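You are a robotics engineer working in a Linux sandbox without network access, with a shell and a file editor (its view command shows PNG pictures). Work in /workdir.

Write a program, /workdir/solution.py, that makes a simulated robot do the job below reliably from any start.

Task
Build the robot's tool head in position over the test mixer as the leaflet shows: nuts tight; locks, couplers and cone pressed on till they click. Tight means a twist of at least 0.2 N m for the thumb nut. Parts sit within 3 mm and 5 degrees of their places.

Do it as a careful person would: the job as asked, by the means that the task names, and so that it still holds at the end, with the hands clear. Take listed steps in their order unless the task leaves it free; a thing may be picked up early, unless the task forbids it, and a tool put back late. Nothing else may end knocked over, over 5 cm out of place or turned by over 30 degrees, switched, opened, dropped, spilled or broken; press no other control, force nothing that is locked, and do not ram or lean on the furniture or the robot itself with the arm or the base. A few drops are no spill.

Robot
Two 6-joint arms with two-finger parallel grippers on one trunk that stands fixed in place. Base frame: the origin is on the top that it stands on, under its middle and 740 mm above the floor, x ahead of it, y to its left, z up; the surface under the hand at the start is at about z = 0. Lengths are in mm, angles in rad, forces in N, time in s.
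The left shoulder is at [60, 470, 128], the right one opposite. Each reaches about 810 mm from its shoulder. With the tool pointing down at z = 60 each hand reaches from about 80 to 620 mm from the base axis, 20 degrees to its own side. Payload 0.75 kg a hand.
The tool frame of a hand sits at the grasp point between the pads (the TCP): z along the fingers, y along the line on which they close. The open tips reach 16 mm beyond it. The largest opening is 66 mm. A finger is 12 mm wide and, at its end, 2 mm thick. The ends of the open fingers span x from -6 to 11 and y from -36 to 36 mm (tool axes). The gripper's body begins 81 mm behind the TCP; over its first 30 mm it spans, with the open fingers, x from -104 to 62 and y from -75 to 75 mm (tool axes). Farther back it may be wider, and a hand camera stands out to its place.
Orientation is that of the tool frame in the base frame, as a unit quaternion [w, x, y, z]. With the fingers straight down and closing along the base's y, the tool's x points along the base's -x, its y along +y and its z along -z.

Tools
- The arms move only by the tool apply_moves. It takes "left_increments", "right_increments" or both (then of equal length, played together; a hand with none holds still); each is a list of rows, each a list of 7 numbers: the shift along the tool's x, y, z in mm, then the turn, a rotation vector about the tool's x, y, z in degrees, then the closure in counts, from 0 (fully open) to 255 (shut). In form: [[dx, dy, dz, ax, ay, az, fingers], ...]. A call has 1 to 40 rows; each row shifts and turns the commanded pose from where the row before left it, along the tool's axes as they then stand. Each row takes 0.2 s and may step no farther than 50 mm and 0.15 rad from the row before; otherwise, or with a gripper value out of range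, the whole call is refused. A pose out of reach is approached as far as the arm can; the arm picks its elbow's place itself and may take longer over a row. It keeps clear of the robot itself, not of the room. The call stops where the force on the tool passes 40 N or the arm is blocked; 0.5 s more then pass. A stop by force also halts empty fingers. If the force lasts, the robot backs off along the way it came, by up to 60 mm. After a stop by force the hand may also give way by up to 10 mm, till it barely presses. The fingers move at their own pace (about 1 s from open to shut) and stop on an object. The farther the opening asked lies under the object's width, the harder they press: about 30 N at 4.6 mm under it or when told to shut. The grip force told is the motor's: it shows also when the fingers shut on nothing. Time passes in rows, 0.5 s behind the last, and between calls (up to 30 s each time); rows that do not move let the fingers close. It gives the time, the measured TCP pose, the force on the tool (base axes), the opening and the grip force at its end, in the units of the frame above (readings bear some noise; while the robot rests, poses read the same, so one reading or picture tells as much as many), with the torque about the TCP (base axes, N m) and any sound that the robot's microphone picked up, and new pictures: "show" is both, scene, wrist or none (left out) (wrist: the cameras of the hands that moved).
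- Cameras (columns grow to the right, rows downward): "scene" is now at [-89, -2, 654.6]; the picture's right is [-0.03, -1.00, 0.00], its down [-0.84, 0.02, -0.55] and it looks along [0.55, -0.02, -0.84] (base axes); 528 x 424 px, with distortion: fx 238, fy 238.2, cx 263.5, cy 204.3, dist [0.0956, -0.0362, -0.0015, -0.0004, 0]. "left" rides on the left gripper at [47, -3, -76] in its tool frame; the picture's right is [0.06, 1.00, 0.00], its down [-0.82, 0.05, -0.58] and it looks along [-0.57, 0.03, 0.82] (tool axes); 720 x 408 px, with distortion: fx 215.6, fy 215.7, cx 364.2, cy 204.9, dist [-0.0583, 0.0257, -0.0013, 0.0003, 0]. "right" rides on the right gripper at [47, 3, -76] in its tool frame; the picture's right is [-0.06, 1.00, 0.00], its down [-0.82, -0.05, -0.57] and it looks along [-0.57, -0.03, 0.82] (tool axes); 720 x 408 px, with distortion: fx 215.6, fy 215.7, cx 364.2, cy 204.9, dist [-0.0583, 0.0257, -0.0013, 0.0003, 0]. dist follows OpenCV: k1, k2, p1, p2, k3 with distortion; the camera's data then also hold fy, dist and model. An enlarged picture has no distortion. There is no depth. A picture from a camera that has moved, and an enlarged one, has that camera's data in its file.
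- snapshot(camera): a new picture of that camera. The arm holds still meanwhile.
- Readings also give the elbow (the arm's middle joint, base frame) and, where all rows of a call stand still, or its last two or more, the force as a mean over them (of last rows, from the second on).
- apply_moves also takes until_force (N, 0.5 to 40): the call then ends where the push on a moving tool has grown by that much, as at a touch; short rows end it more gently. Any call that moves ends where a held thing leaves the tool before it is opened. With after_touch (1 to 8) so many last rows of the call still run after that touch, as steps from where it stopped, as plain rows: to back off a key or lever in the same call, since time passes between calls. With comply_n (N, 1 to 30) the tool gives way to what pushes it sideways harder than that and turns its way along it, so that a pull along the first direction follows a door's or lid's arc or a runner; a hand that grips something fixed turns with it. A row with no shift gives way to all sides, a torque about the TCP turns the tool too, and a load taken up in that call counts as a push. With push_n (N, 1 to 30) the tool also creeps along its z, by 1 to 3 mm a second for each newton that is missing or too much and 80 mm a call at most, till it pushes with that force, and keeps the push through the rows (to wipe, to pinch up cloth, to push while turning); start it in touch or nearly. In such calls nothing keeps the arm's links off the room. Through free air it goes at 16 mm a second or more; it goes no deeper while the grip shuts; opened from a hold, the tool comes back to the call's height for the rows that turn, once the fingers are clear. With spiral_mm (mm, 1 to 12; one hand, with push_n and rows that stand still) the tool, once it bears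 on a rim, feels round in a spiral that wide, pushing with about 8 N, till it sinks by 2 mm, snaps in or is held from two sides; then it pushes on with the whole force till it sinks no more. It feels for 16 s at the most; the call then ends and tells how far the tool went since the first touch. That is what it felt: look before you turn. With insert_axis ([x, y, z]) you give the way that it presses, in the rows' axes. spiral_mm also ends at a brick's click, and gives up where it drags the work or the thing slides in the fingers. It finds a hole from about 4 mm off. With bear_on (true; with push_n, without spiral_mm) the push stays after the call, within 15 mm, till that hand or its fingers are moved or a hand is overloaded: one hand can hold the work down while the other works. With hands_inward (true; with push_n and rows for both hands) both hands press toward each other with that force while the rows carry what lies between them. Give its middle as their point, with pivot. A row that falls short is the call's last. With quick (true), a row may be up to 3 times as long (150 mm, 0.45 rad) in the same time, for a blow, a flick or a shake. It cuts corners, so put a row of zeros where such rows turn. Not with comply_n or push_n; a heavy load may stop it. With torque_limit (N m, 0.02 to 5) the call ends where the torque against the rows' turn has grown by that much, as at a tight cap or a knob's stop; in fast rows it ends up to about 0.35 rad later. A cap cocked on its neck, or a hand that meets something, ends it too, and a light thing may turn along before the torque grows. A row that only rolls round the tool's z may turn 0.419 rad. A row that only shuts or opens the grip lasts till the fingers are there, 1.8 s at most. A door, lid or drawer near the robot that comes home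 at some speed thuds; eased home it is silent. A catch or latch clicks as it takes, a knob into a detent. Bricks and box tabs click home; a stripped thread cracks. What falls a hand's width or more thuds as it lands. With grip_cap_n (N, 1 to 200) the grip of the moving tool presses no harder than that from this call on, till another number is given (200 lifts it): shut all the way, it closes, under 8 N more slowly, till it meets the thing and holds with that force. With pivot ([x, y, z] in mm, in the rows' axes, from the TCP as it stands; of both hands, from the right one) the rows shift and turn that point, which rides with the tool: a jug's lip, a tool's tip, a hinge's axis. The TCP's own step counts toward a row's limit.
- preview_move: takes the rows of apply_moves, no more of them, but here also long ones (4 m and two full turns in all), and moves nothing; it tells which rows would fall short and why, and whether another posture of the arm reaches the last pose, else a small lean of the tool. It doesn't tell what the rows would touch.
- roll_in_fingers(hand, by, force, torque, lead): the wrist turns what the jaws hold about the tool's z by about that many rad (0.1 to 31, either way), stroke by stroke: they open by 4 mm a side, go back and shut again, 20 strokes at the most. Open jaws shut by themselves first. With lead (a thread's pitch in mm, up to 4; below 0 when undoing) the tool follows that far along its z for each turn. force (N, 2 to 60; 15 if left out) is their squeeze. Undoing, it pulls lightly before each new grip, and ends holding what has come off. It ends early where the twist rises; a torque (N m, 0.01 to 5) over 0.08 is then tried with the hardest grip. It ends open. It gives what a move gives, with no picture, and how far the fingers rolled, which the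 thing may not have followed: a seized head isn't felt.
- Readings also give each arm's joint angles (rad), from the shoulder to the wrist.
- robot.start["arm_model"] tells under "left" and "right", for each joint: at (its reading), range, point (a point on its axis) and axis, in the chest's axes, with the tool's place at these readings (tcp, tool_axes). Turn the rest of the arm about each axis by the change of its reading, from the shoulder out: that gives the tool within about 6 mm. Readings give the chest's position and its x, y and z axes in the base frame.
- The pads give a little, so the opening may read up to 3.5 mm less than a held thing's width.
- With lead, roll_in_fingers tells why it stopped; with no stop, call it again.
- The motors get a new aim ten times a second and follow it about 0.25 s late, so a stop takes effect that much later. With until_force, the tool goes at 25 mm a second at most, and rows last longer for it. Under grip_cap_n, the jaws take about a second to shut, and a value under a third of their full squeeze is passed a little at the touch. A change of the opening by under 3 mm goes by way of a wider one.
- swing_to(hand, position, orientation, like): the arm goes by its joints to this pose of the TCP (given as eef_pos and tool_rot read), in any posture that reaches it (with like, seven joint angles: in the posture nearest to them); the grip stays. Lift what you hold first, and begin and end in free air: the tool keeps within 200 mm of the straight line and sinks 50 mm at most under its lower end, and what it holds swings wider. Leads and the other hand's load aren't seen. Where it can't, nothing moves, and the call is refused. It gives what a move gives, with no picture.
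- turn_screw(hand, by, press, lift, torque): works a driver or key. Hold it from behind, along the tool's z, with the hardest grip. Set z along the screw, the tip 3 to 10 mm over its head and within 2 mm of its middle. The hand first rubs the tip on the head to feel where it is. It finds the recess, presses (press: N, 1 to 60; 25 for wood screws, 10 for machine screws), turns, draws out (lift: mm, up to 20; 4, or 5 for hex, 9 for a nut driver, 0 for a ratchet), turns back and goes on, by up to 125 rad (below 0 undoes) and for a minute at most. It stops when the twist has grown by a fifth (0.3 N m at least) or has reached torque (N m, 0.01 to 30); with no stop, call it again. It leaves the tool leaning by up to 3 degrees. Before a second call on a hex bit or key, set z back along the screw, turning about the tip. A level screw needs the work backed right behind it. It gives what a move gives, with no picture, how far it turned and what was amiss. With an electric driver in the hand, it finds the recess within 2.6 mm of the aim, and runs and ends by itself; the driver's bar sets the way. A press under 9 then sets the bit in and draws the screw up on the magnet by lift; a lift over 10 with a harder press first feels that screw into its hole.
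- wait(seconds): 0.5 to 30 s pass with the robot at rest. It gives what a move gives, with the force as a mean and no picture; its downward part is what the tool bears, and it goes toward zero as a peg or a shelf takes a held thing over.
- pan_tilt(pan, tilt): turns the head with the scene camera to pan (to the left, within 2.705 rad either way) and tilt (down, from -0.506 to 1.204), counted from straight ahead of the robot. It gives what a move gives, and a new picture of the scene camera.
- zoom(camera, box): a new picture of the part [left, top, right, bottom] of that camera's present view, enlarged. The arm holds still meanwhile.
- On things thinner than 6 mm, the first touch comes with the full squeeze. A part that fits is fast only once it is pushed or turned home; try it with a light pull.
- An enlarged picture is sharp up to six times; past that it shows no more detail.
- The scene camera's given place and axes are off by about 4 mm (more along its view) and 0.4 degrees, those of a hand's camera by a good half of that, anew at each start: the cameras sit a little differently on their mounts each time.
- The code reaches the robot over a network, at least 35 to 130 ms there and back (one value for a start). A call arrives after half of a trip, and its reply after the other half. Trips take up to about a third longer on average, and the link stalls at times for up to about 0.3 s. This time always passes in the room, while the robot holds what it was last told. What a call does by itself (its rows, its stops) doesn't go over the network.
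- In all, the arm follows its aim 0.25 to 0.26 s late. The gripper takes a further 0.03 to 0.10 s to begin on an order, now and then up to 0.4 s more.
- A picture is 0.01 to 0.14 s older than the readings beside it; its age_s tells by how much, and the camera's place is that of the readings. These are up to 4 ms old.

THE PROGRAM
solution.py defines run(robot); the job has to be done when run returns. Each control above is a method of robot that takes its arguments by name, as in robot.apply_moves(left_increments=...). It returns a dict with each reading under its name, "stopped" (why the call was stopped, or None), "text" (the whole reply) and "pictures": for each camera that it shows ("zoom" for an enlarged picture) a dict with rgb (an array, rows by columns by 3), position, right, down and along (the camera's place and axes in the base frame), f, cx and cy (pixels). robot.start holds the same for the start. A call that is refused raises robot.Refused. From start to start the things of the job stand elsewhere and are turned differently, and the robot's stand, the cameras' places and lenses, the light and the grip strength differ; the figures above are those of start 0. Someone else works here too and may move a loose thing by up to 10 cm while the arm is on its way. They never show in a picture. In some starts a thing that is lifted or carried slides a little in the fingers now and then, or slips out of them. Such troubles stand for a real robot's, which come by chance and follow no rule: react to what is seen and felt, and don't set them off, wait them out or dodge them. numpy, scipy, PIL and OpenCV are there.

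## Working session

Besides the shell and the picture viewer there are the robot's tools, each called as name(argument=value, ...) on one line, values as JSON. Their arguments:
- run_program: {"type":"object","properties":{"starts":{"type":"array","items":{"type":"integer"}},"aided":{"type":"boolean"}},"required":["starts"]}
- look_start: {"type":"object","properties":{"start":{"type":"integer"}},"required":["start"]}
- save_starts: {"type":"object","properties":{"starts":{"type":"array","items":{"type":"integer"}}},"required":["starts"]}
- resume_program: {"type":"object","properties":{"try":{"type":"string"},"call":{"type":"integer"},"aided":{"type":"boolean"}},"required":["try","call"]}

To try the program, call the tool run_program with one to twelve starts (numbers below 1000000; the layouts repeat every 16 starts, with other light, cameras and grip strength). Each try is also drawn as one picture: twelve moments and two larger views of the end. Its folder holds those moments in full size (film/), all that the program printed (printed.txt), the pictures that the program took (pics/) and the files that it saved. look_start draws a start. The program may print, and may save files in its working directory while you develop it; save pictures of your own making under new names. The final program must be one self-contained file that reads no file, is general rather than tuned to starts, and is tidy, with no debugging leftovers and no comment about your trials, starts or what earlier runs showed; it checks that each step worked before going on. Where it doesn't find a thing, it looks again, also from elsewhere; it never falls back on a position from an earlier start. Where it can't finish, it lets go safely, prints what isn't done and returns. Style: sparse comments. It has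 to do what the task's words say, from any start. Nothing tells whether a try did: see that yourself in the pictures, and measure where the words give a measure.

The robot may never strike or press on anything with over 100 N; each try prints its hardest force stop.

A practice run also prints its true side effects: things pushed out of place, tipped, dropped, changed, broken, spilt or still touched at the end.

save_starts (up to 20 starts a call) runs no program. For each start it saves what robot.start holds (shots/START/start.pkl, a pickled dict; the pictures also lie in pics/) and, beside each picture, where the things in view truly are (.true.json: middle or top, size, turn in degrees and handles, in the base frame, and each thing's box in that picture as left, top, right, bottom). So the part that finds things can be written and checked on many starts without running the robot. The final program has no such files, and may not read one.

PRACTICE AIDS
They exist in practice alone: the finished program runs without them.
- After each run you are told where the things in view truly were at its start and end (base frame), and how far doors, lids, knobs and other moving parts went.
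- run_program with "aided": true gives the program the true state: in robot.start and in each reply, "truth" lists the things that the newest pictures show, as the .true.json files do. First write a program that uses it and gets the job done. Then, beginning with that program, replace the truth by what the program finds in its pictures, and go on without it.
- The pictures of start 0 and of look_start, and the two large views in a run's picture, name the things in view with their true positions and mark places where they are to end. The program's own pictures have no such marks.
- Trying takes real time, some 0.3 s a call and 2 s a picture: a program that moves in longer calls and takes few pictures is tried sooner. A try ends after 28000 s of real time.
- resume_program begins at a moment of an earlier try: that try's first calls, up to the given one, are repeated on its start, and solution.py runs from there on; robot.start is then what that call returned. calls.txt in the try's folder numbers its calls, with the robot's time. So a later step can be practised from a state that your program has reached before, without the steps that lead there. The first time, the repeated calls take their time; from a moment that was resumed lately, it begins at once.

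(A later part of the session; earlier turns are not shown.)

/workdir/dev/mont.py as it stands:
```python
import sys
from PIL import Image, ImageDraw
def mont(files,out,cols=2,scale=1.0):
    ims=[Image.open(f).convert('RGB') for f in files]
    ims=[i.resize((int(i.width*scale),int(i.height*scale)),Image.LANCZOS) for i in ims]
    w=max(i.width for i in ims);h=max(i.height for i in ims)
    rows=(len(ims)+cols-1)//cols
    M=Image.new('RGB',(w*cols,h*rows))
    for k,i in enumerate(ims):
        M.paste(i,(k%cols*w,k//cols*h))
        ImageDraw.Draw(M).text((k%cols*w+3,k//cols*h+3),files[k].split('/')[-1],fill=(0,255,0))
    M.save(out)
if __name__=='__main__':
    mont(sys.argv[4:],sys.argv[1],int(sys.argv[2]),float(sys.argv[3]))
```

```bash
cd /workdir; cut -c1-400 runs/006_start0/printed.txt | head -42; ls runs/006_start0/pics;  python3 dev/mont.py dev/m.png 2 1 $(ls runs/006_start0/pics/*.png | tail -6)
```

```text
/workdir/runs/006_start0 ['.link', 'solution.py', 'printed.txt', 'pics'] True ['Refused', 'start']
swing 1.0 [270.4, -81.3, 200.5] [0.   0.23 0.  ] [0.3, 2.6, 6.1] [1.073, 0.288, 0.0, 1.278, 0.003, 1.578, 1.073] None
dict_keys(['stopped', 'text', 'clock', 'left_eef_pos', 'left_tool_rot', 'left_wrist_force', 'left_wrist_torque', 'left_gripper_width', 'left_finger_force', 'left_joint angles', 'left_elbow', 'right_eef_pos', 'right_tool_rot', 'right_wrist_force', 'right_wrist_torque', 'right_gripper_width', 'right_finger_force', 'right_joint angles', 'right_elbow', 'chest position', 'chest axes', 'head pan, tilt',
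zero 1.8 [270.3, -80.4, 199.1] [0.   0.23 0.  ] [1.2, 1.8, 5.8] [1.075, 0.29, 0.0, 1.279, 0.003, 1.574, 1.075] None
zero 2.5 [270.3, -80.5, 198.8] [0.   0.23 0.  ] [0.7, 1.6, 4.8] [1.075, 0.29, 0.0, 1.279, 0.003, 1.574, 1.075] None
zero 3.3 [270.2, -80.5, 198.6] [-0.11  0.23  0.  ] [2.4, -0.4, 4.4] [1.075, 0.291, 0.0, 1.279, 0.003, 1.574, 1.075] None
ax0 1 4.0 [269.5, -80.2, 198.5] [-0.11  0.23 -0.11] [1.9, 1.8, 5.7] [1.077, 0.291, 0.0, 1.281, 0.003, 1.573, 1.077] None
ax0 1 4.8 [269.2, -80.5, 197.7] [-0.23  0.23 -0.11] [2.7, 3.3, 5.2] [1.077, 0.291, 0.0, 1.283, 0.003, 1.573, 1.077] None
ax0 1 5.6 [267.3, -79.9, 197.1] [-0.34  0.34 -0.11] [1.7, 2.6, 4.9] [1.08, 0.291, 0.0, 1.285, 0.003, 1.573, 1.082] None
ax0 1 6.3 [267.0, -80.0, 196.3] [-0.34  0.34  0.  ] [3.3, 3.2, 5.5] [1.082, 0.291, 0.0, 1.286, 0.003, 1.573, 1.082] None
ax0 1 7.1 [265.4, -79.9, 195.4] [-0.46  0.34  0.  ] [2.8, 5.4, 5.2] [1.084, 0.291, 0.0, 1.29, 0.003, 1.571, 1.084] None
ax0 1 7.8 [265.0, -79.8, 195.2] [-0.46  0.34  0.  ] [4.3, 5.4, 5.2] [1.086, 0.291, 0.0, 1.292, 0.002, 1.571, 1.086] None
ax0 1 8.6 [264.7, -79.4, 194.7] [-0.46  0.34  0.  ] [3.3, 5.4, 5.8] [1.087, 0.291, 0.0, 1.292, 0.002, 1.571, 1.086] None
ax0 -1 9.3 [264.6, -79.5, 194.5] [-0.57  0.34  0.  ] [3.0, 4.9, 4.6] [1.087, 0.291, 0.0, 1.293, 0.002, 1.569, 1.086] None
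ax0 -1 10.1 [264.6, -79.4, 194.3] [-0.46  0.34  0.  ] [2.8, 3.6, 4.1] [1.087, 0.291, 0.0, 1.293, 0.002, 1.569, 1.086] None
ax0 -1 10.8 [264.6, -79.4, 194.2] [-0.57  0.34  0.  ] [-1.4, -1.3, 0.6] [1.087, 0.291, 0.0, 1.293, 0.002, 1.569, 1.086] None
ax0 -1 11.6 [265.1, -79.6, 194.2] [-0.57  0.34  0.  ] [-3.2, -3.5, -0.8] [1.087, 0.291, 0.0, 1.293, 0.002, 1.569, 1.086] None
ax0 -1 12.4 [265.9, -80.1, 194.1] [-0.57  0.34 -0.11] [-3.6, -7.2, -2.1] [1.084, 0.291, 0.0, 1.293, 0.002, 1.569, 1.084] None
ax0 -1 13.1 [266.8, -80.5, 194.2] [-0.57  0.34 -0.11] [-3.8, -8.1, -1.8] [1.082, 0.291, 0.0, 1.293, 0.002, 1.569, 1.082] None
ax0 -1 13.9 [267.8, -80.8, 194.5] [-0.46  0.34 -0.11] [-7.0, -12.5, -6.4] [1.079, 0.293, 0.0, 1.292, 0.002, 1.569, 1.08] None
ax1 1 14.6 [268.0, -80.6, 194.5] [-0.46  0.34 -0.11] [-7.5, -13.1, -5.2] [1.079, 0.293, 0.0, 1.292, 0.002, 1.569, 1.08] None
ax1 1 15.4 [268.5, -79.5, 194.8] [-0.46  0.34 -0.11] [-7.3, -14.6, -6.9] [1.079, 0.297, 0.0, 1.285, 0.002, 1.573, 1.08] None
ax1 1 16.1 [268.9, -79.1, 194.0] [-0.46  0.34 -0.11] [-8.0, -14.0, -6.9] [1.079, 0.3, 0.0, 1.281, 0.002, 1.573, 1.08] None
ax1 1 16.9 [269.2, -78.3, 194.4] [-0.46  0.34 -0.11] [-7.3, -14.3, -7.0] [1.079, 0.304, 0.0, 1.276, 0.002, 1.574, 1.08] None
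ax1 1 17.6 [269.5, -77.7, 193.4] [-0.57  0.34 -0.11] [-8.0, -14.7, -6.5] [1.079, 0.305, 0.0, 1.274, 0.002, 1.574, 1.08] None
ax1 1 18.4 [269.4, -76.9, 194.1] [-0.46  0.34 -0.11] [-6.8, -14.6, -6.0] [1.08, 0.307, 0.0, 1.271, 0.002, 1.574, 1.08] None
ax1 1 19.1 [270.0, -75.5, 194.5] [-0.46  0.34 -0.11] [-7.2, -14.8, -6.2] [1.08, 0.314, 0.0, 1.26, 0.002, 1.58, 1.08] None
ax1 -1 19.9 [270.0, -75.4, 194.5] [-0.46  0.34 -0.11] [-1.1, -3.9, 0.4] [1.08, 0.314, 0.0, 1.258, 0.002, 1.58, 1.08] None
ax1 -1 20.6 [270.0, -75.4, 194.4] [-0.46  0.34 -0.11] [-0.3, -2.9, 0.3] [1.08, 0.314, 0.0, 1.258, 0.002, 1.58, 1.08] None
ax1 -1 21.4 [270.0, -75.4, 194.3] [-0.46  0.34  0.  ] [3.3, 6.2, 3.9] [1.08, 0.314, 0.0, 1.258, 0.002, 1.58, 1.08] None
ax1 -1 22.2 [269.9, -75.5, 194.1] [-0.57  0.34  0.  ] [3.7, 5.7, 4.3] [1.08, 0.314, 0.0, 1.26, 0.002, 1.58, 1.08] None
ax1 -1 22.9 [269.6, -76.4, 192.4] [-0.92  0.46 -0.11] [4.1, 8.6, 5.4] [1.08, 0.314, 0.0, 1.265, 0.002, 1.58, 1.08] None
ax1 -1 23.7 [269.5, -77.4, 191.2] [-1.03  0.57 -0.11] [4.2, 8.7, 5.6] [1.08, 0.314, 0.0, 1.269, 0.002, 1.578, 1.08] None
ax1 -1 24.4 [269.7, -77.8, 190.0] [-1.15  0.69 -0.11] [5.0, 9.0, 4.9] [1.079, 0.314, 0.0, 1.274, 0.002, 1.576, 1.08] None
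ax2 1 25.2 [269.8, -78.6, 187.8] [-1.15  0.69 -0.11] [5.3, 11.5, 6.4] [1.079, 0.314, 0.0, 1.281, 0.002, 1.571, 1.079] None
ax2 1 25.9 [270.1, -78.5, 186.8] [-1.15  0.69 -0.11] [5.8, 10.9, 5.4] [1.077, 0.314, 0.0, 1.285, 0.002, 1.567, 1.079] None
ax2 1 26.7 [270.1, -78.4, 186.0] [-1.15  0.69 -0.11] [5.1, 11.1, 5.0] [1.077, 0.314, 0.0, 1.288, 0.002, 1.564, 1.079] None
ax2 1 27.4 [270.1, -78.4, 185.6] [-1.15  0.69 -0.11] [5.5, 10.7, 4.9] [1.077, 0.314, 0.0, 1.29, 0.002, 1.562, 1.079] None
ax2 1 28.2 [269.9, -78.6, 185.0] [-1.15  0.69 -0.11] [4.4, 9.2, 5.1] [1.077, 0.314, 0.0, 1.292, 0.002, 1.559, 1.079] None
ax2 1 28.9 [270.1, -78.5, 183.3] [-1.15  0.69 -0.11] [4.7, 10.3, 4.6] [1.077, 0.314, 0.0, 1.297, 0.002, 1.555, 1.079] None
ax2 1 29.7 [270.0, -78.8, 182.8] [-1.15  0.69 -0.11] [5.4, 10.9, 5.3] [1.077, 0.314, 0.0, 1.3, 0.002, 1.553, 1.079] None
ax2 -1 30.4 [270.0, -78.9, 182.4] [-1.15  0.69 -0.11] [3.5, 6.5, 1.6] [1.077, 0.312, 0.0, 1.302, 0.002, 1.552, 1.079] None
000_left.json
000_left.png
000_right.json
000_right.png
000_scene.json
000_scene.png
066_left.json
066_left.png
067_zoom.json
067_zoom.png
069_left.json
069_left.png
070_zoom.json
070_zoom.png
072_left.json
072_left.png
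073_zoom.json
073_zoom.png
```

View /workdir/dev/m.png

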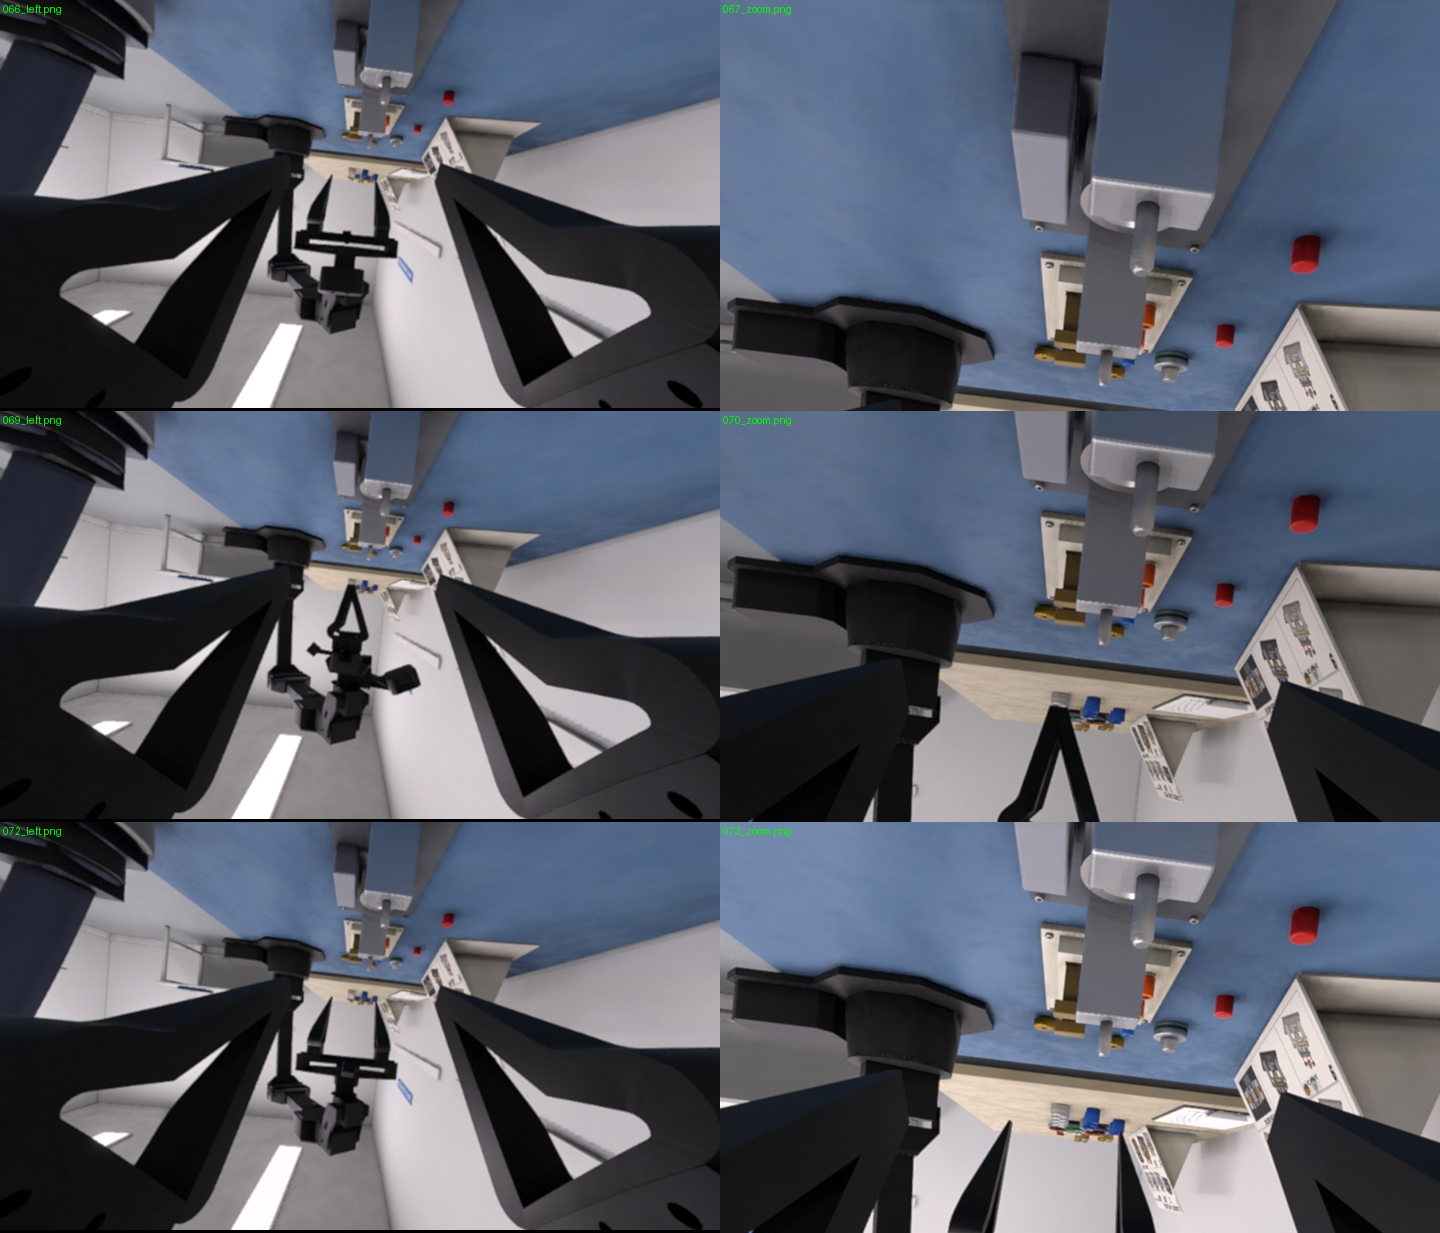

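```bash
cd /workdir; cat > dev/rec.py <<'EOF'
"""Development recorder: logs every call of the robot with its reply."""
import pickle, time
class Rec:
    def __init__(s,robot):
        s._r=robot; s.start=robot.start; s.Refused=robot.Refused; s.n=0
        s.f=open('log.pkl','wb'); s.put('start',{},robot.start)
    def put(s,name,kw,r):
        r=dict(r)
        r['pictures']={c:{k:v for k,v in p.items() if k!='rgb'} for c,p in (r.get('pictures') or {}).items()}
        pickle.dump((name,kw,r),s.f); s.f.flush()
    def note(s,tag,**kw):
        pickle.dump(('note',dict(kw,tag=tag),{}),s.f); s.f.flush()
    def __getattr__(s,name):
        fn=getattr(s._r,name)
        def call(**kw):
            r=fn(**kw); s.n+=1; s.put(name,kw,r); return r
        return call
def load(d):
    import glob, numpy as np
    from PIL import Image
    out=[]
    with open(d+'/log.pkl','rb') as f:
        while True:
            try: out.append(pickle.load(f))
            except EOFError: break
    files=sorted(glob.glob(d+'/pics/*.png'),key=lambda p:(int(p.split('/')[-1].split('_')[0]),p))
    groups={}
    for p in files: groups.setdefault(int(p.split('/')[-1].split('_')[0]),{})[p.split('_')[-1][:-4]]=p
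    it=iter(groups.values())
    for name,kw,r in out:
        if r.get('pictures'):
            g=next(it,None)
            if g is None: break
            for c,p in r['pictures'].items(): p['file']=g[c]
    return out
def rgb(p):
    import numpy as np
    from PIL import Image
    return dict(p,rgb=np.array(Image.open(p['file']).convert('RGB')))
EOF
cat > solution.py <<'EOF'
import numpy as np, os, sys, time
sys.path.insert(0,'/workdir/dev')
from rec import Rec
from scipy.spatial.transform import Rotation as Rot

def qR(q): return Rot.from_quat([q[1],q[2],q[3],q[0]]).as_matrix()
def Rq(R):
    q=Rot.from_matrix(R).as_quat(); return [q[3],q[0],q[1],q[2]]
DOWN=np.diag([-1.,1,-1])
def rz(d): return Rot.from_euler('z',d,degrees=True).as_matrix()
def ry(d): return Rot.from_euler('y',d,degrees=True).as_matrix()
def proj(c,P):
    d=np.array(P,float)-c['position']; x=d@c['right']/(d@c['along']); y=d@c['down']/(d@c['along'])
    k=c['dist']; r2=x*x+y*y; s=1+k[0]*r2+k[1]*r2*r2
    return c['cx']+c['f']*x*s,c['cy']+c['f']*y*s
def box(u,v,w,h,W,H):
    l=int(np.clip(u-w/2,0,W-w));t=int(np.clip(v-h/2,0,H-h)); return [l,t,l+w,t+h]
def run(robot):
    robot=Rec(robot)
    robot.swing_to(hand='right',position=[200,-500,280],orientation=Rq(DOWN))
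    robot.swing_to(hand='left',position=[200,500,280],orientation=Rq(DOWN))
    r=robot.pan_tilt(pan=0,tilt=1.0); c=r['pictures']['scene']
    for n,P in dict(dock=(260,-30,40),tray=(295,-295,20),plate=(370,206,30),body=(264,251,17),bar=(459,194,10),vial=(157,101,30),cone=(383,-428,10),nut=(231,-458,7),lock=(417,-146,9),sleeve=(162,383,10)).items():
        robot.note(n)
        robot.zoom(camera='scene',box=box(*proj(c,P),100 if n=='dock' else 88,80 if n=='dock' else 70,528,424))
    def view(hand,n,P,yaw,dist,w,pitch=0):
        R=rz(yaw)@ry(-pitch)@DOWN
        d=R@np.array([-0.35,0,0.94])
        cam=np.array(P)-d*dist
        p=cam-R@np.array([47,0,-76.])+[0,0,10]
        robot.swing_to(hand=hand,position=list(p),orientation=Rq(R))
        robot.wait(seconds=1)
        robot.note(n)
        c=robot.snapshot(camera=hand)['pictures'][hand]
        robot.zoom(camera=hand,box=box(*proj(c,P),w,int(w*408/720),720,408))
    for yaw in (0,90,-90): view('right','dock',(260,-30,40),yaw,270,330)
    view('right','tray',(295,-295,20),0,200,240)
    view('right','tray',(295,-295,20),-90,200,240,25)
    view('right','nut',(231,-458,7),0,140,120,25)
    view('right','cone',(383,-428,16),0,140,120,20)
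    view('right','lock',(417,-146,9),0,150,120,20)
    robot.swing_to(hand='right',position=[200,-500,280],orientation=Rq(DOWN))
    view('left','plate',(370,206,30),0,230,280,15)
    view('left','body',(264,251,17),0,200,200,35)
    view('left','bar',(459,194,10),0,230,160,5)
    view('left','vial',(157,101,30),-90,190,140,35)
    view('left','sleeve',(162,383,10),-90,140,120,20)
EOF
```

```text
(no output)
```

run_program(starts=[0], aided=true)

```text
start 0: the program crashed; ended at 53 s after 63 calls; force stops 0; side effects: none; picture: runs/007_start0/film.png
truly, at the start (base frame, mm): setting vial middle [157.0, 101.0, 31.0], turned -98.0 degrees; carrier plate middle [370.0, 206.0, 43.0], turned -95.0 degrees; gripper finger middle [265.0, -235.0, 35.0], turned -90.0 degrees; gripper finger middle [265.0, -290.0, 35.0], turned -90.0 degrees; gripper body middle [264.0, 251.0, 17.0], turned -95.0 degrees; finger sensor middle [325.0, -235.0, 23.0], turned -90.0 degrees; spacer sleeve middle [162.0, 383.0, 10.0], turned -127.0 degrees; finger sensor middle [325.0, -290.0, 23.0], turned -90.0 degrees; spacer sleeve middle [387.0, 334.0, 10.0], turned -66.0 degrees; flange bar middle [459.0, 194.0, 10.0], turned -88.0 degrees; air coupler middle [265.0, -355.0, 26.0], turned -90.0 degrees; thumb nut middle [231.0, -458.0, 7.0], turned -99.0 degrees; dock lock middle [417.0, -146.0, 9.0], turned -73.0 degrees; air coupler middle [325.0, -355.0, 26.0], turned -90.0 degrees; thumb nut middle [323.0, -507.0, 7.0], turned -100.0 degrees; dock lock middle [415.0, -317.0, 9.0], turned -114.0 degrees
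truly, at the end (base frame, mm): setting vial middle [157.0, 101.0, 31.0], turned -98.0 degrees; carrier plate middle [370.0, 206.0, 43.0], turned -95.0 degrees; gripper finger middle [265.0, -235.0, 35.0], turned -90.0 degrees; gripper finger middle [265.0, -290.0, 35.0], turned -90.0 degrees; gripper body middle [264.0, 251.0, 17.0], turned -95.0 degrees; finger sensor middle [325.0, -235.0, 23.0], turned -90.0 degrees; spacer sleeve middle [162.0, 383.0, 10.0], turned -127.0 degrees; finger sensor middle [325.0, -290.0, 23.0], turned -90.0 degrees; spacer sleeve middle [387.0, 334.0, 10.0], turned -66.0 degrees; flange bar middle [459.0, 194.0, 10.0], turned -88.0 degrees; air coupler middle [265.0, -355.0, 26.0], turned -90.0 degrees; thumb nut middle [231.0, -458.0, 7.0], turned -99.0 degrees; dock lock middle [417.0, -146.0, 9.0], turned -73.0 degrees; air coupler middle [325.0, -355.0, 26.0], turned -90.0 degrees; thumb nut middle [323.0, -507.0, 7.0], turned -100.0 degrees; dock lock middle [415.0, -317.0, 9.0], turned -114.0 degrees
Traceback (most recent call last):
  File "solution.py", line 47, in run
    view('left','sleeve',(162,383,10),-90,140,120,20)
    ~~~~^^^^^^^^^^^^^^^^^^^^^^^^^^^^^^^^^^^^^^^^^^^^^
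  File "solution.py", line 31, in view
    robot.swing_to(hand=hand,position=list(p),orientation=Rq(R))
    ~~~~~~~~~~~~~~^^^^^^^^^^^^^^^^^^^^^^^^^^^^^^^^^^^^^^^^^^^^^^
  File "/workdir/dev/rec.py", line 16, in call
    r=fn(**kw); s.n+=1; s.put(name,kw,r); return r
Refused: it found no way there; nothing moved
```

```bash
cd /workdir; ls runs/007_start0/pics/*zoom.png | tr '\n' ' ';  python3 dev/mont.py dev/m.png 2 1.25 $(ls runs/007_start0/pics/*zoom.png | tail -12 | head -6); python3 dev/mont.py dev/m2.png 2 1.25 $(ls runs/007_start0/pics/*zoom.png | tail -6)
```

```text
runs/007_start0/pics/004_zoom.png runs/007_start0/pics/005_zoom.png runs/007_start0/pics/006_zoom.png runs/007_start0/pics/007_zoom.png runs/007_start0/pics/008_zoom.png runs/007_start0/pics/009_zoom.png runs/007_start0/pics/010_zoom.png runs/007_start0/pics/011_zoom.png runs/007_start0/pics/012_zoom.png runs/007_start0/pics/013_zoom.png runs/007_start0/pics/017_zoom.png runs/007_start0/pics/022_zoom.png runs/007_start0/pics/027_zoom.png runs/007_start0/pics/031_zoom.png runs/007_start0/pics/036_zoom.png runs/007_start0/pics/041_zoom.png runs/007_start0/pics/045_zoom.png runs/007_start0/pics/050_zoom.png runs/007_start0/pics/056_zoom.png runs/007_start0/pics/060_zoom.png runs/007_start0/pics/065_zoom.png runs/007_start0/pics/070_zoom.png 
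```

View /workdir/dev/m.png

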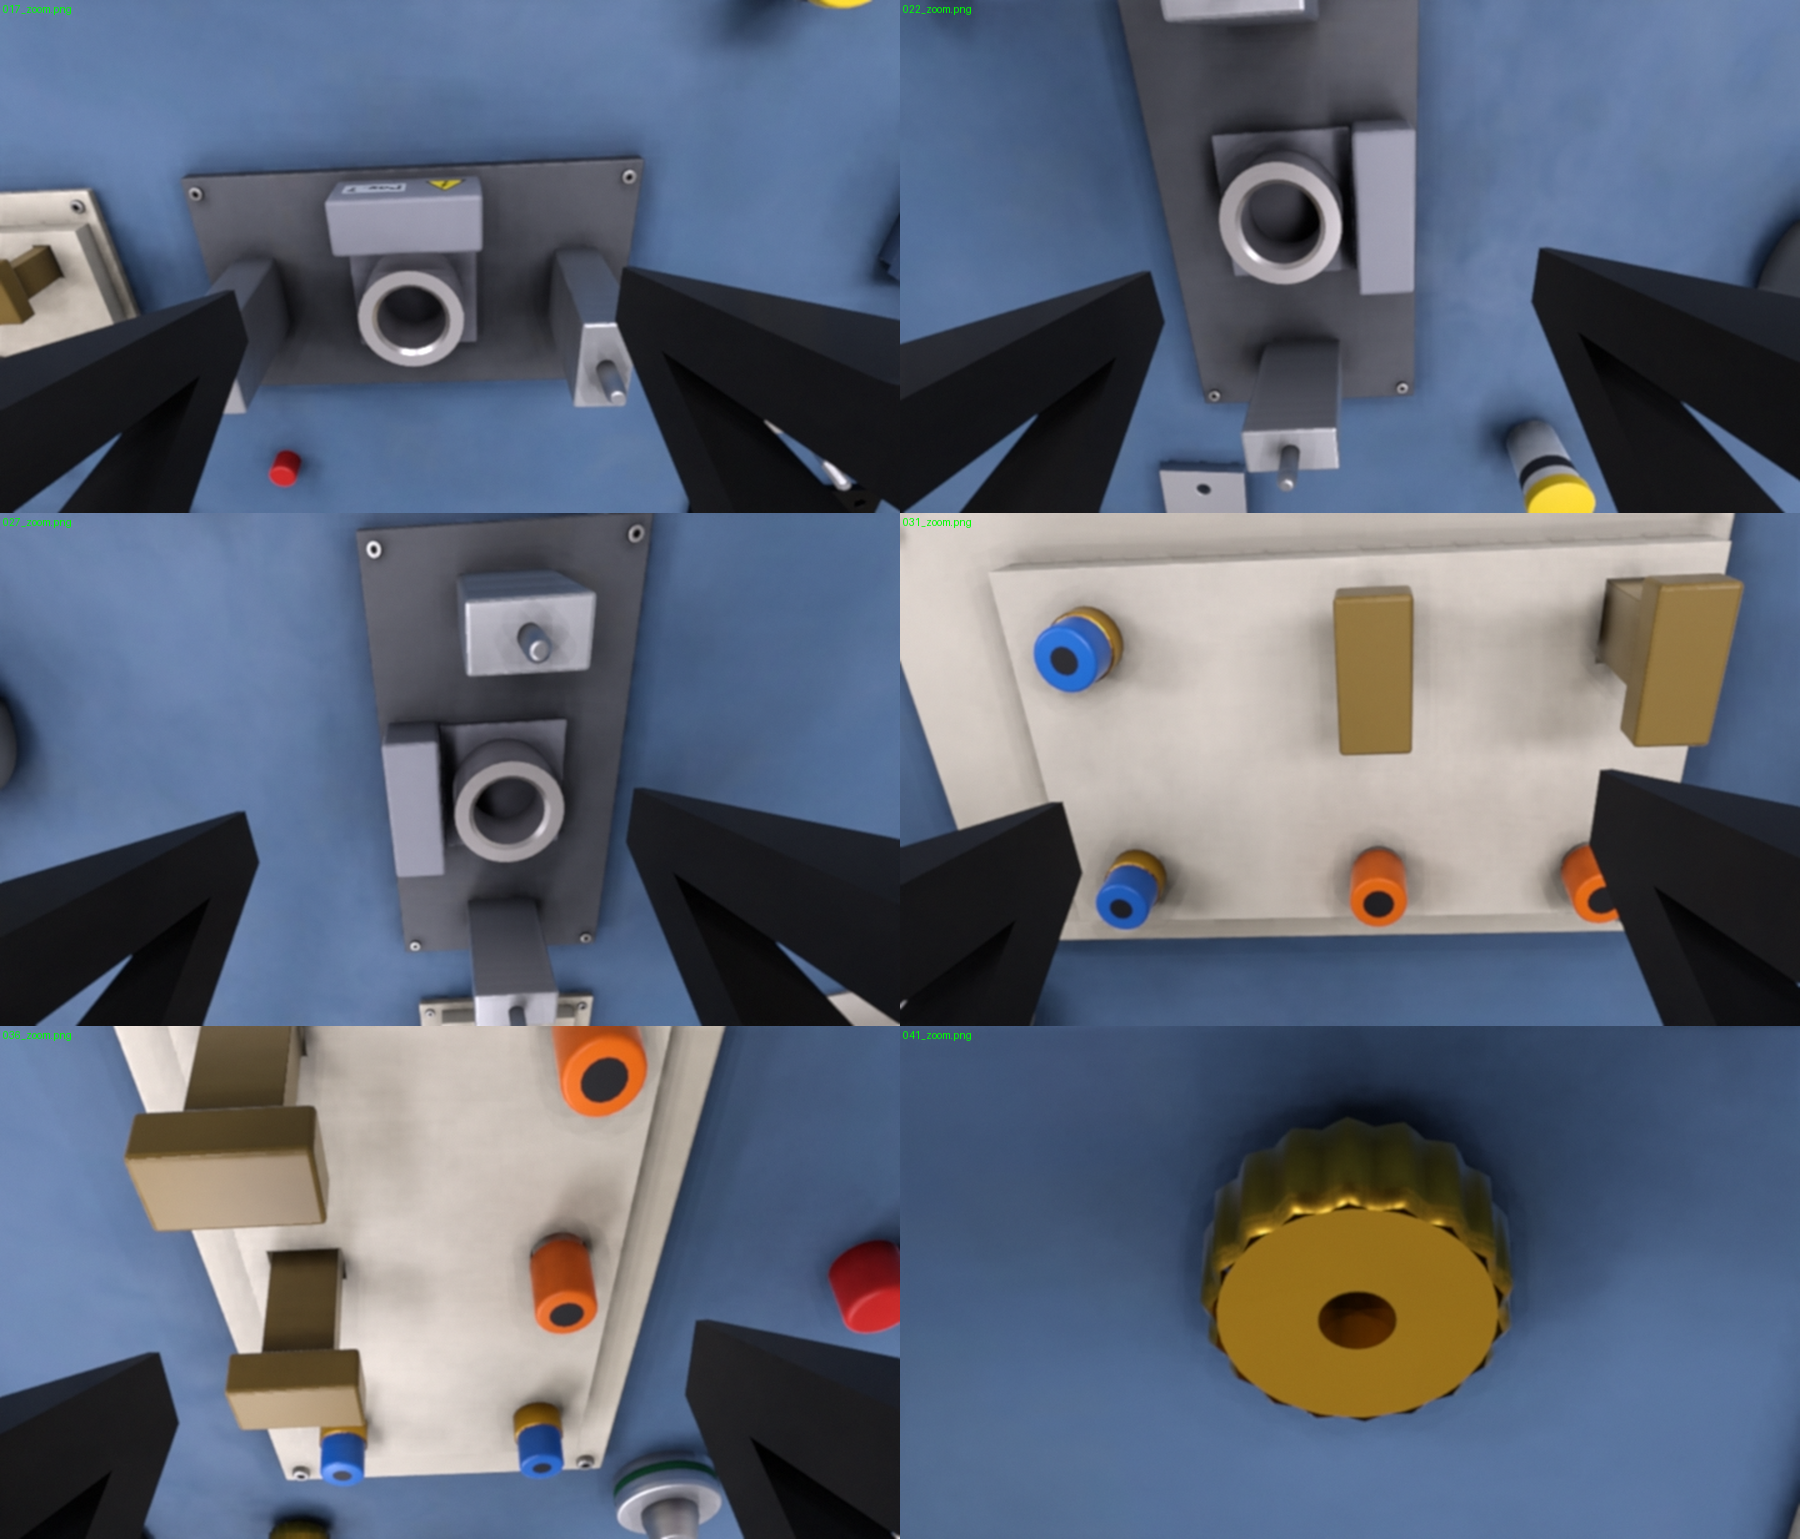

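View /workdir/dev/m2.png

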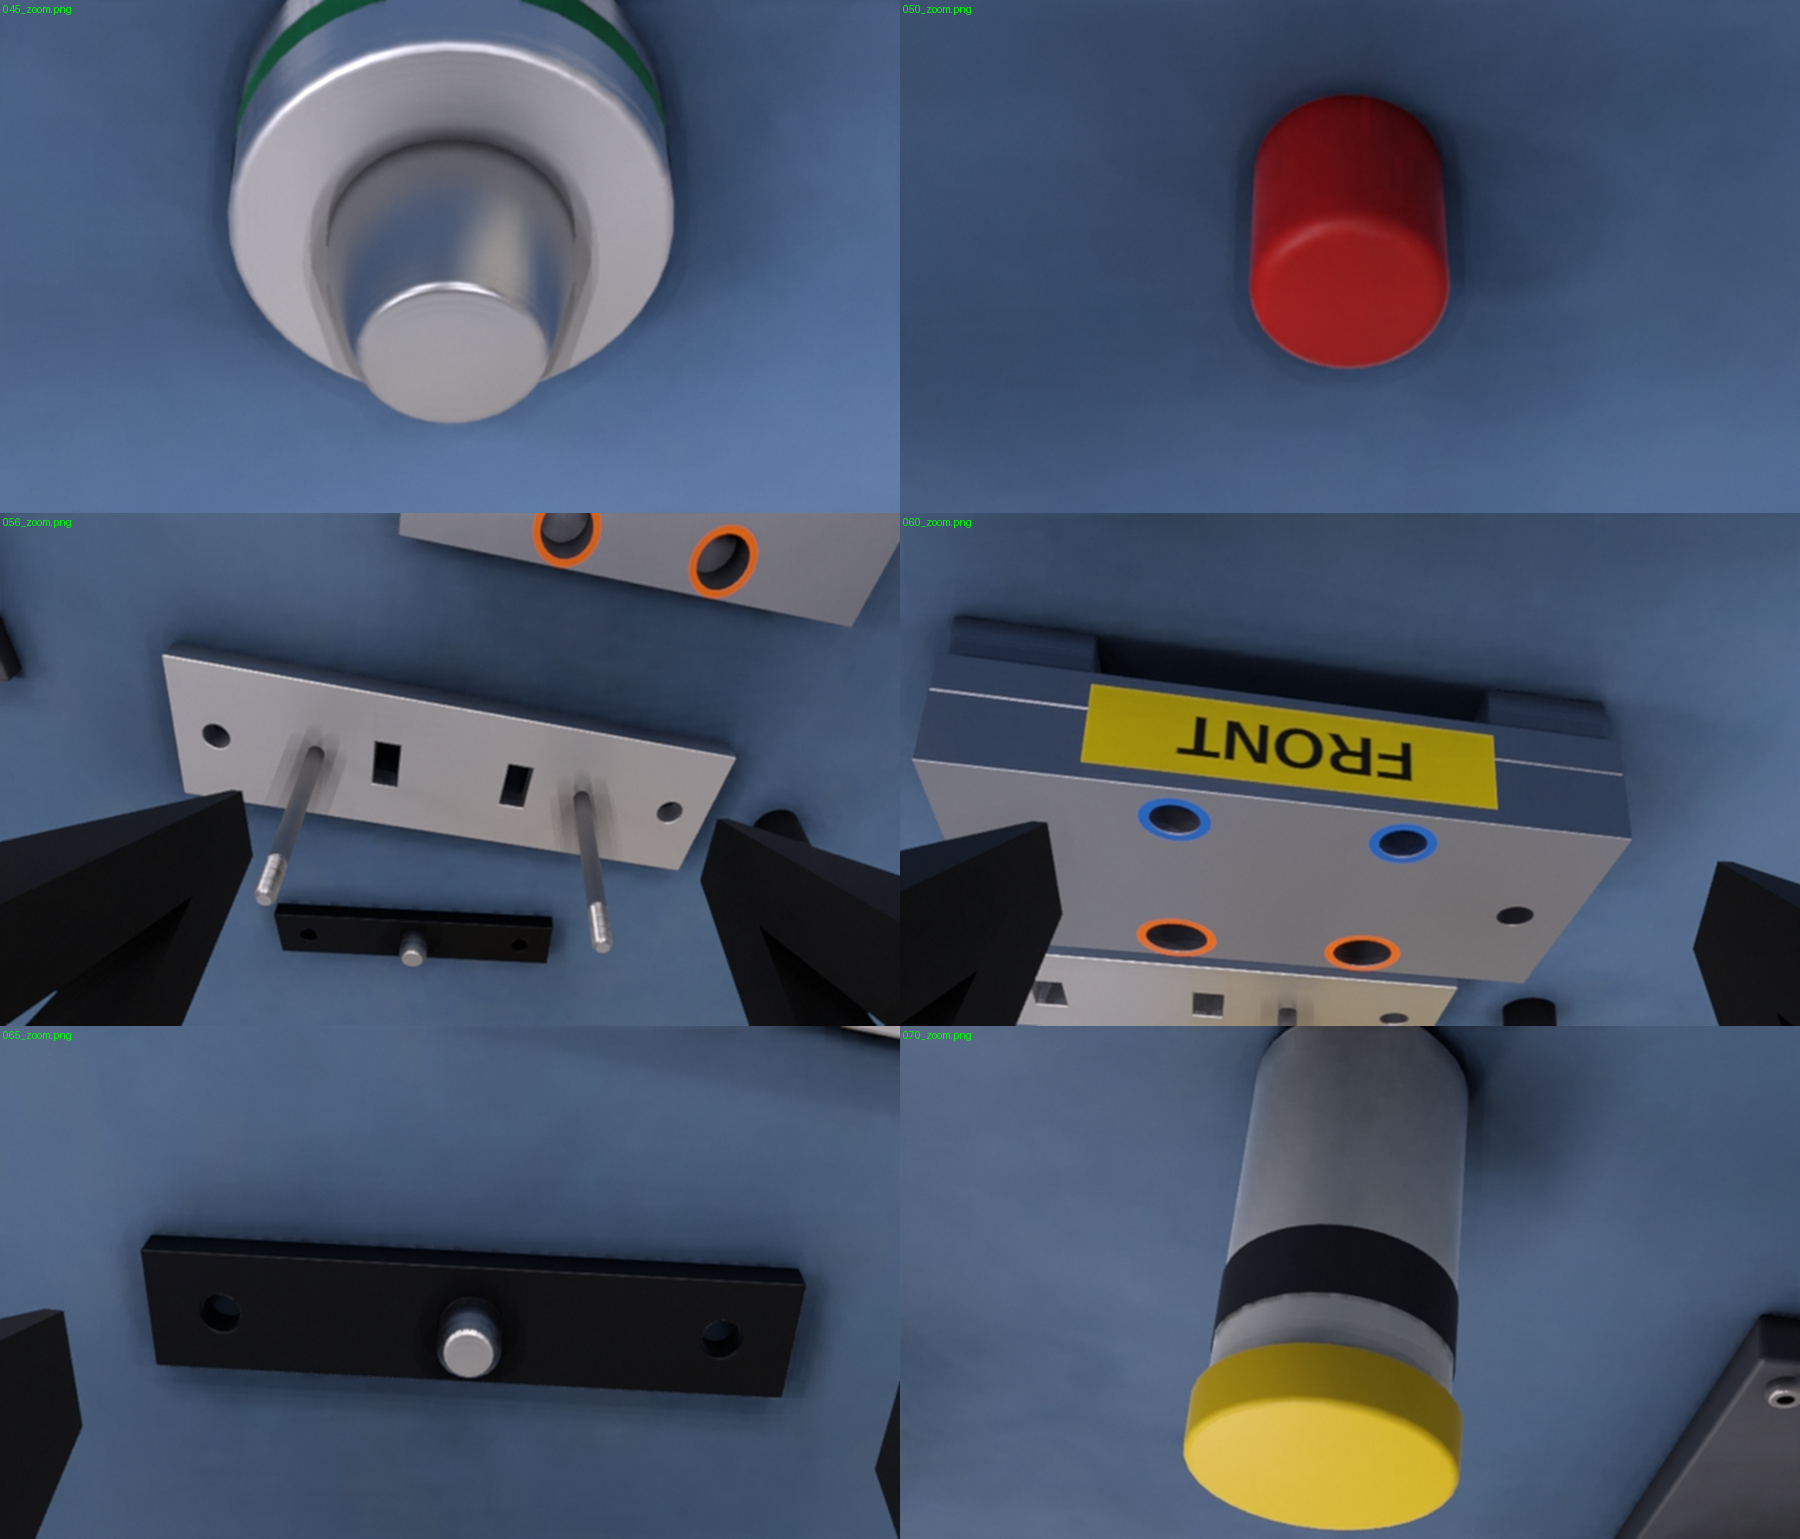

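```bash
cd /workdir; python3 - <<'EOF'
import json,glob,collections,numpy as np
S=collections.defaultdict(set)
for f in glob.glob('shots/*/pics/*.true.json'):
    for t in json.load(open(f))['things']: S[t['name']].add((tuple(t['size']),tuple(t['foot_top_z']),tuple(k for k in t if k not in('name','centre','size','yaw','tilt','foot_top_z','box'))))
for k,v in S.items(): print(k,v)
def cam(f):
    c=json.load(open(f)); return {k:np.array(v) for k,v in c.items()}
def ray(c,u,v): return c['along']+c['right']*(u-c['cx'])/c['f']+c['down']*(v-c['cy'])/c['f']
def atz(c,u,v,z): d=ray(c,u,v); return np.round(c['position']+d*(z-c['position'][2])/d[2],1)
def atx(c,u,v,x): d=ray(c,u,v); return np.round(c['position']+d*(x-c['position'][0])/d[0],1)
c=cam('runs/003_start0/pics/005_zoom.json'); k=1/1.5
print('base bottom front',atz(c,177*k,497*k,0),atz(c,753*k,497*k,0))
x0=atz(c,177*k,497*k,0)[0]
print('base top front',atx(c,177*k,487*k,x0),atx(c,753*k,487*k,x0))
print('base top rear',atz(c,190*k,227*k,8),'screws',atz(c,194*k,468*k,10),atz(c,736*k,467*k,10),atz(c,205*k,237*k,10))
print('post foot',atz(c,222*k,392*k,8),atz(c,280*k,392*k,8),atz(c,647*k,392*k,8),atz(c,703*k,392*k,8))
x1=atz(c,222*k,392*k,8)[0]
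print('post top',atx(c,213*k,279*k,x1),atx(c,275*k,279*k,x1),atx(c,672*k,279*k,x1),atx(c,736*k,279*k,x1))
z=atx(c,213*k,279*k,x1)[2]
print('post rear',atz(c,216*k,190*k,z),atz(c,275*k,190*k,z),'pin foot',atz(c,243*k,233*k,z))
x2=atz(c,243*k,233*k,z)[0]
print('pin top',atx(c,241*k,199*k,x2),atx(c,711*k,199*k,x2))
print('cup',atx(c,465*k,300*k,x2),atx(c,399*k,300*k,x2),atx(c,531*k,300*k,x2),atx(c,416*k,300*k,x2),atx(c,422*k,304*k,x2))
print('box foot',atz(c,377*k,474*k,8),atz(c,559*k,474*k,8)); x3=atz(c,377*k,474*k,8)[0]
print('box top',atx(c,376*k,435*k,x3),atx(c,561*k,435*k,x3)); z=atx(c,376*k,435*k,x3)[2]; print(atz(c,378*k,379*k,z))
print('pad',[ (zz,atz(c,379*k,281*k,zz),atz(c,539*k,281*k,zz)) for zz in (14,20,26)])
c=cam('runs/003_start0/pics/007_zoom.json')
def p(u,v): return u*k,(v-637)*k
print('tray',[atz(c,*p(*q),6) for q in((110,906),(527,906),(600,1130),(148,1130))],atz(c,*p(148,1135),0))
print('tray top',[atz(c,*p(*q),20) for q in((131,914),(525,1085),(160,1085))],atz(c,*p(156,1097),6))
print('sensor top',atz(c,*p(189,918),39),atz(c,*p(311,918),39),atz(c,*p(455,919),39),atz(c,*p(490,1033),39))
print('screws',[atz(c,*p(*q),8) for q in((126,916),(517,915),(583,1113),(162,1113))])
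c=cam('runs/003_start0/pics/006_zoom.json')
def p(u,v): return (u-792)*k,(v)*k
def rel(P,o,yaw):
    d=P[:2]-o; a=np.radians(yaw); return np.round([d[0]*np.cos(a)+d[1]*np.sin(a),-d[0]*np.sin(a)+d[1]*np.cos(a)],1)
C=[atz(c,*p(*q),10) for q in((1054,160),(1499,192),(1481,294),(1018,260))]; o=np.mean(C,0)[:2]
print('plate',o,[rel(P,o,-5) for P in C],[rel(atz(c,*p(*q),10),o,-5) for q in((1068,211),(1455,239),(1146,217),(1373,234),(1199,204),(1221,206),(1212,239),(1190,237))])
C=[atz(c,*p(*q),34) for q in((954,340),(1260,363),(1223,502),(904,478))]; o=np.mean(C,0)[:2]
print('body',o,[rel(P,o,-5) for P in C],[rel(atz(c,*p(*q),34),o,-5) for q in((959,409),(1210,428),(1048,366),(1151,374),(1015,465),(1121,473))])
EOF
```

```text
setting vial {((35.0, 35.0, 62.0), (0.0, 62.0), ())}
carrier plate {((192.0, 52.0, 86.0), (0.0, 86.0), ())}
gripper finger {((14.0, 28.0, 57.0), (6.0, 63.0), ())}
gripper body {((120.0, 60.0, 34.0), (0.0, 34.0), ())}
finger sensor {((14.0, 14.0, 33.0), (6.0, 39.0), ())}
spacer sleeve {((18.0, 18.0, 20.0), (0.0, 20.0), ())}
flange bar {((124.0, 24.0, 20.0), (0.0, 20.0), ())}
air coupler {((15.0, 15.0, 27.0), (12.0, 39.0), ())}
thumb nut {((27.0, 27.0, 14.0), (0.0, 14.0), ())}
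dock lock {((18.0, 18.0, 18.0), (0.0, 18.0), ())}
base bottom front [228.4  63.7   0. ] [ 228.2 -155.8    0. ]
base top front [228.4  63.1   8.5] [ 228.4 -154.4    8.2]
base top rear [347.2  63.4   8. ] screws [235.6  56.9  10. ] [ 235.9 -148.5   10. ] [340.9  56.9  10. ]
post foot [269.6  47.6   8. ] [269.6  25.    8. ] [ 269.5 -117.9    8. ] [ 269.5 -139.7    8. ]
post top [269.6  46.3  89.9] [269.6  24.4  89.9] [ 269.6 -115.8   89.7] [ 269.6 -138.4   89.7]
post rear [308.   46.6  89.9] [308.   25.1  89.9] pin foot [289.1  36.2  89.9]
pin top [289.1  36.  111.2] [ 289.1 -128.1  111.1]
cup [289.1 -45.8  44.4] [289.1 -20.8  44.4] [289.1 -70.8  44.3] [289.1 -27.2  44.4] [289.1 -29.6  41.5]
box foot [234.  -12.4   8. ] [234.  -81.5   8. ]
box top [234.  -11.6  39.7] [234.  -79.2  39.6]
[257.4 -12.6  39.7]
pad [(14, array([317., -14.,  14.]), array([316.9, -78. ,  14. ])), (20, array([313.1, -13.8,  20. ]), array([313.1, -77.3,  20. ])), (26, array([309.3, -13.7,  26. ]), array([309.3, -76.5,  26. ]))]
tray [array([ 350.9, -204.8,    6. ]), array([ 350.8, -403.3,    6. ]), array([ 232.3, -402.3,    6. ]), array([ 232.5, -204.6,    6. ])] [ 233.  -206.1    0. ]
tray top [array([ 336.9, -209.5,   20. ]), array([ 247.1, -367.5,   20. ]), array([ 247.2, -208.8,   20. ])] [ 248.7 -210.7    6. ]
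sensor top [ 321.9 -228.9   39. ] [ 321.9 -283.8   39. ] [ 321.3 -348.5   39. ] [ 262.3 -348.5   39. ]
screws [array([ 343.8, -210.9,    8. ]), array([ 344.3, -395.9,    8. ]), array([ 239.6, -396.1,    8. ]), array([ 239.7, -211.4,    8. ])]
plate [366.2   207.675] [array([25.8, 95.4]), array([ 25.5, -94.9]), array([-25.6, -95.9]), array([-25.6,  95.4])] [array([ 0.2, 82.1]), array([  0.1, -80.8]), array([ 0. , 48.9]), array([ -0.2, -46.6]), array([ 8.5, 28.7]), array([ 8.3, 19.2]), array([-8.5, 19. ]), array([-8.3, 28.2])]
body [260.775 253.35 ] [array([29.7, 59.8]), array([ 29.7, -59.4]), array([-29.5, -59.5]), array([-29.9,  59.2])] [array([ 0.2, 48.3]), array([  0.3, -47.3]), array([21.4, 20.5]), array([ 21.4, -19.4]), array([-21.1,  20.3]), array([-21.1, -19.4])]
```

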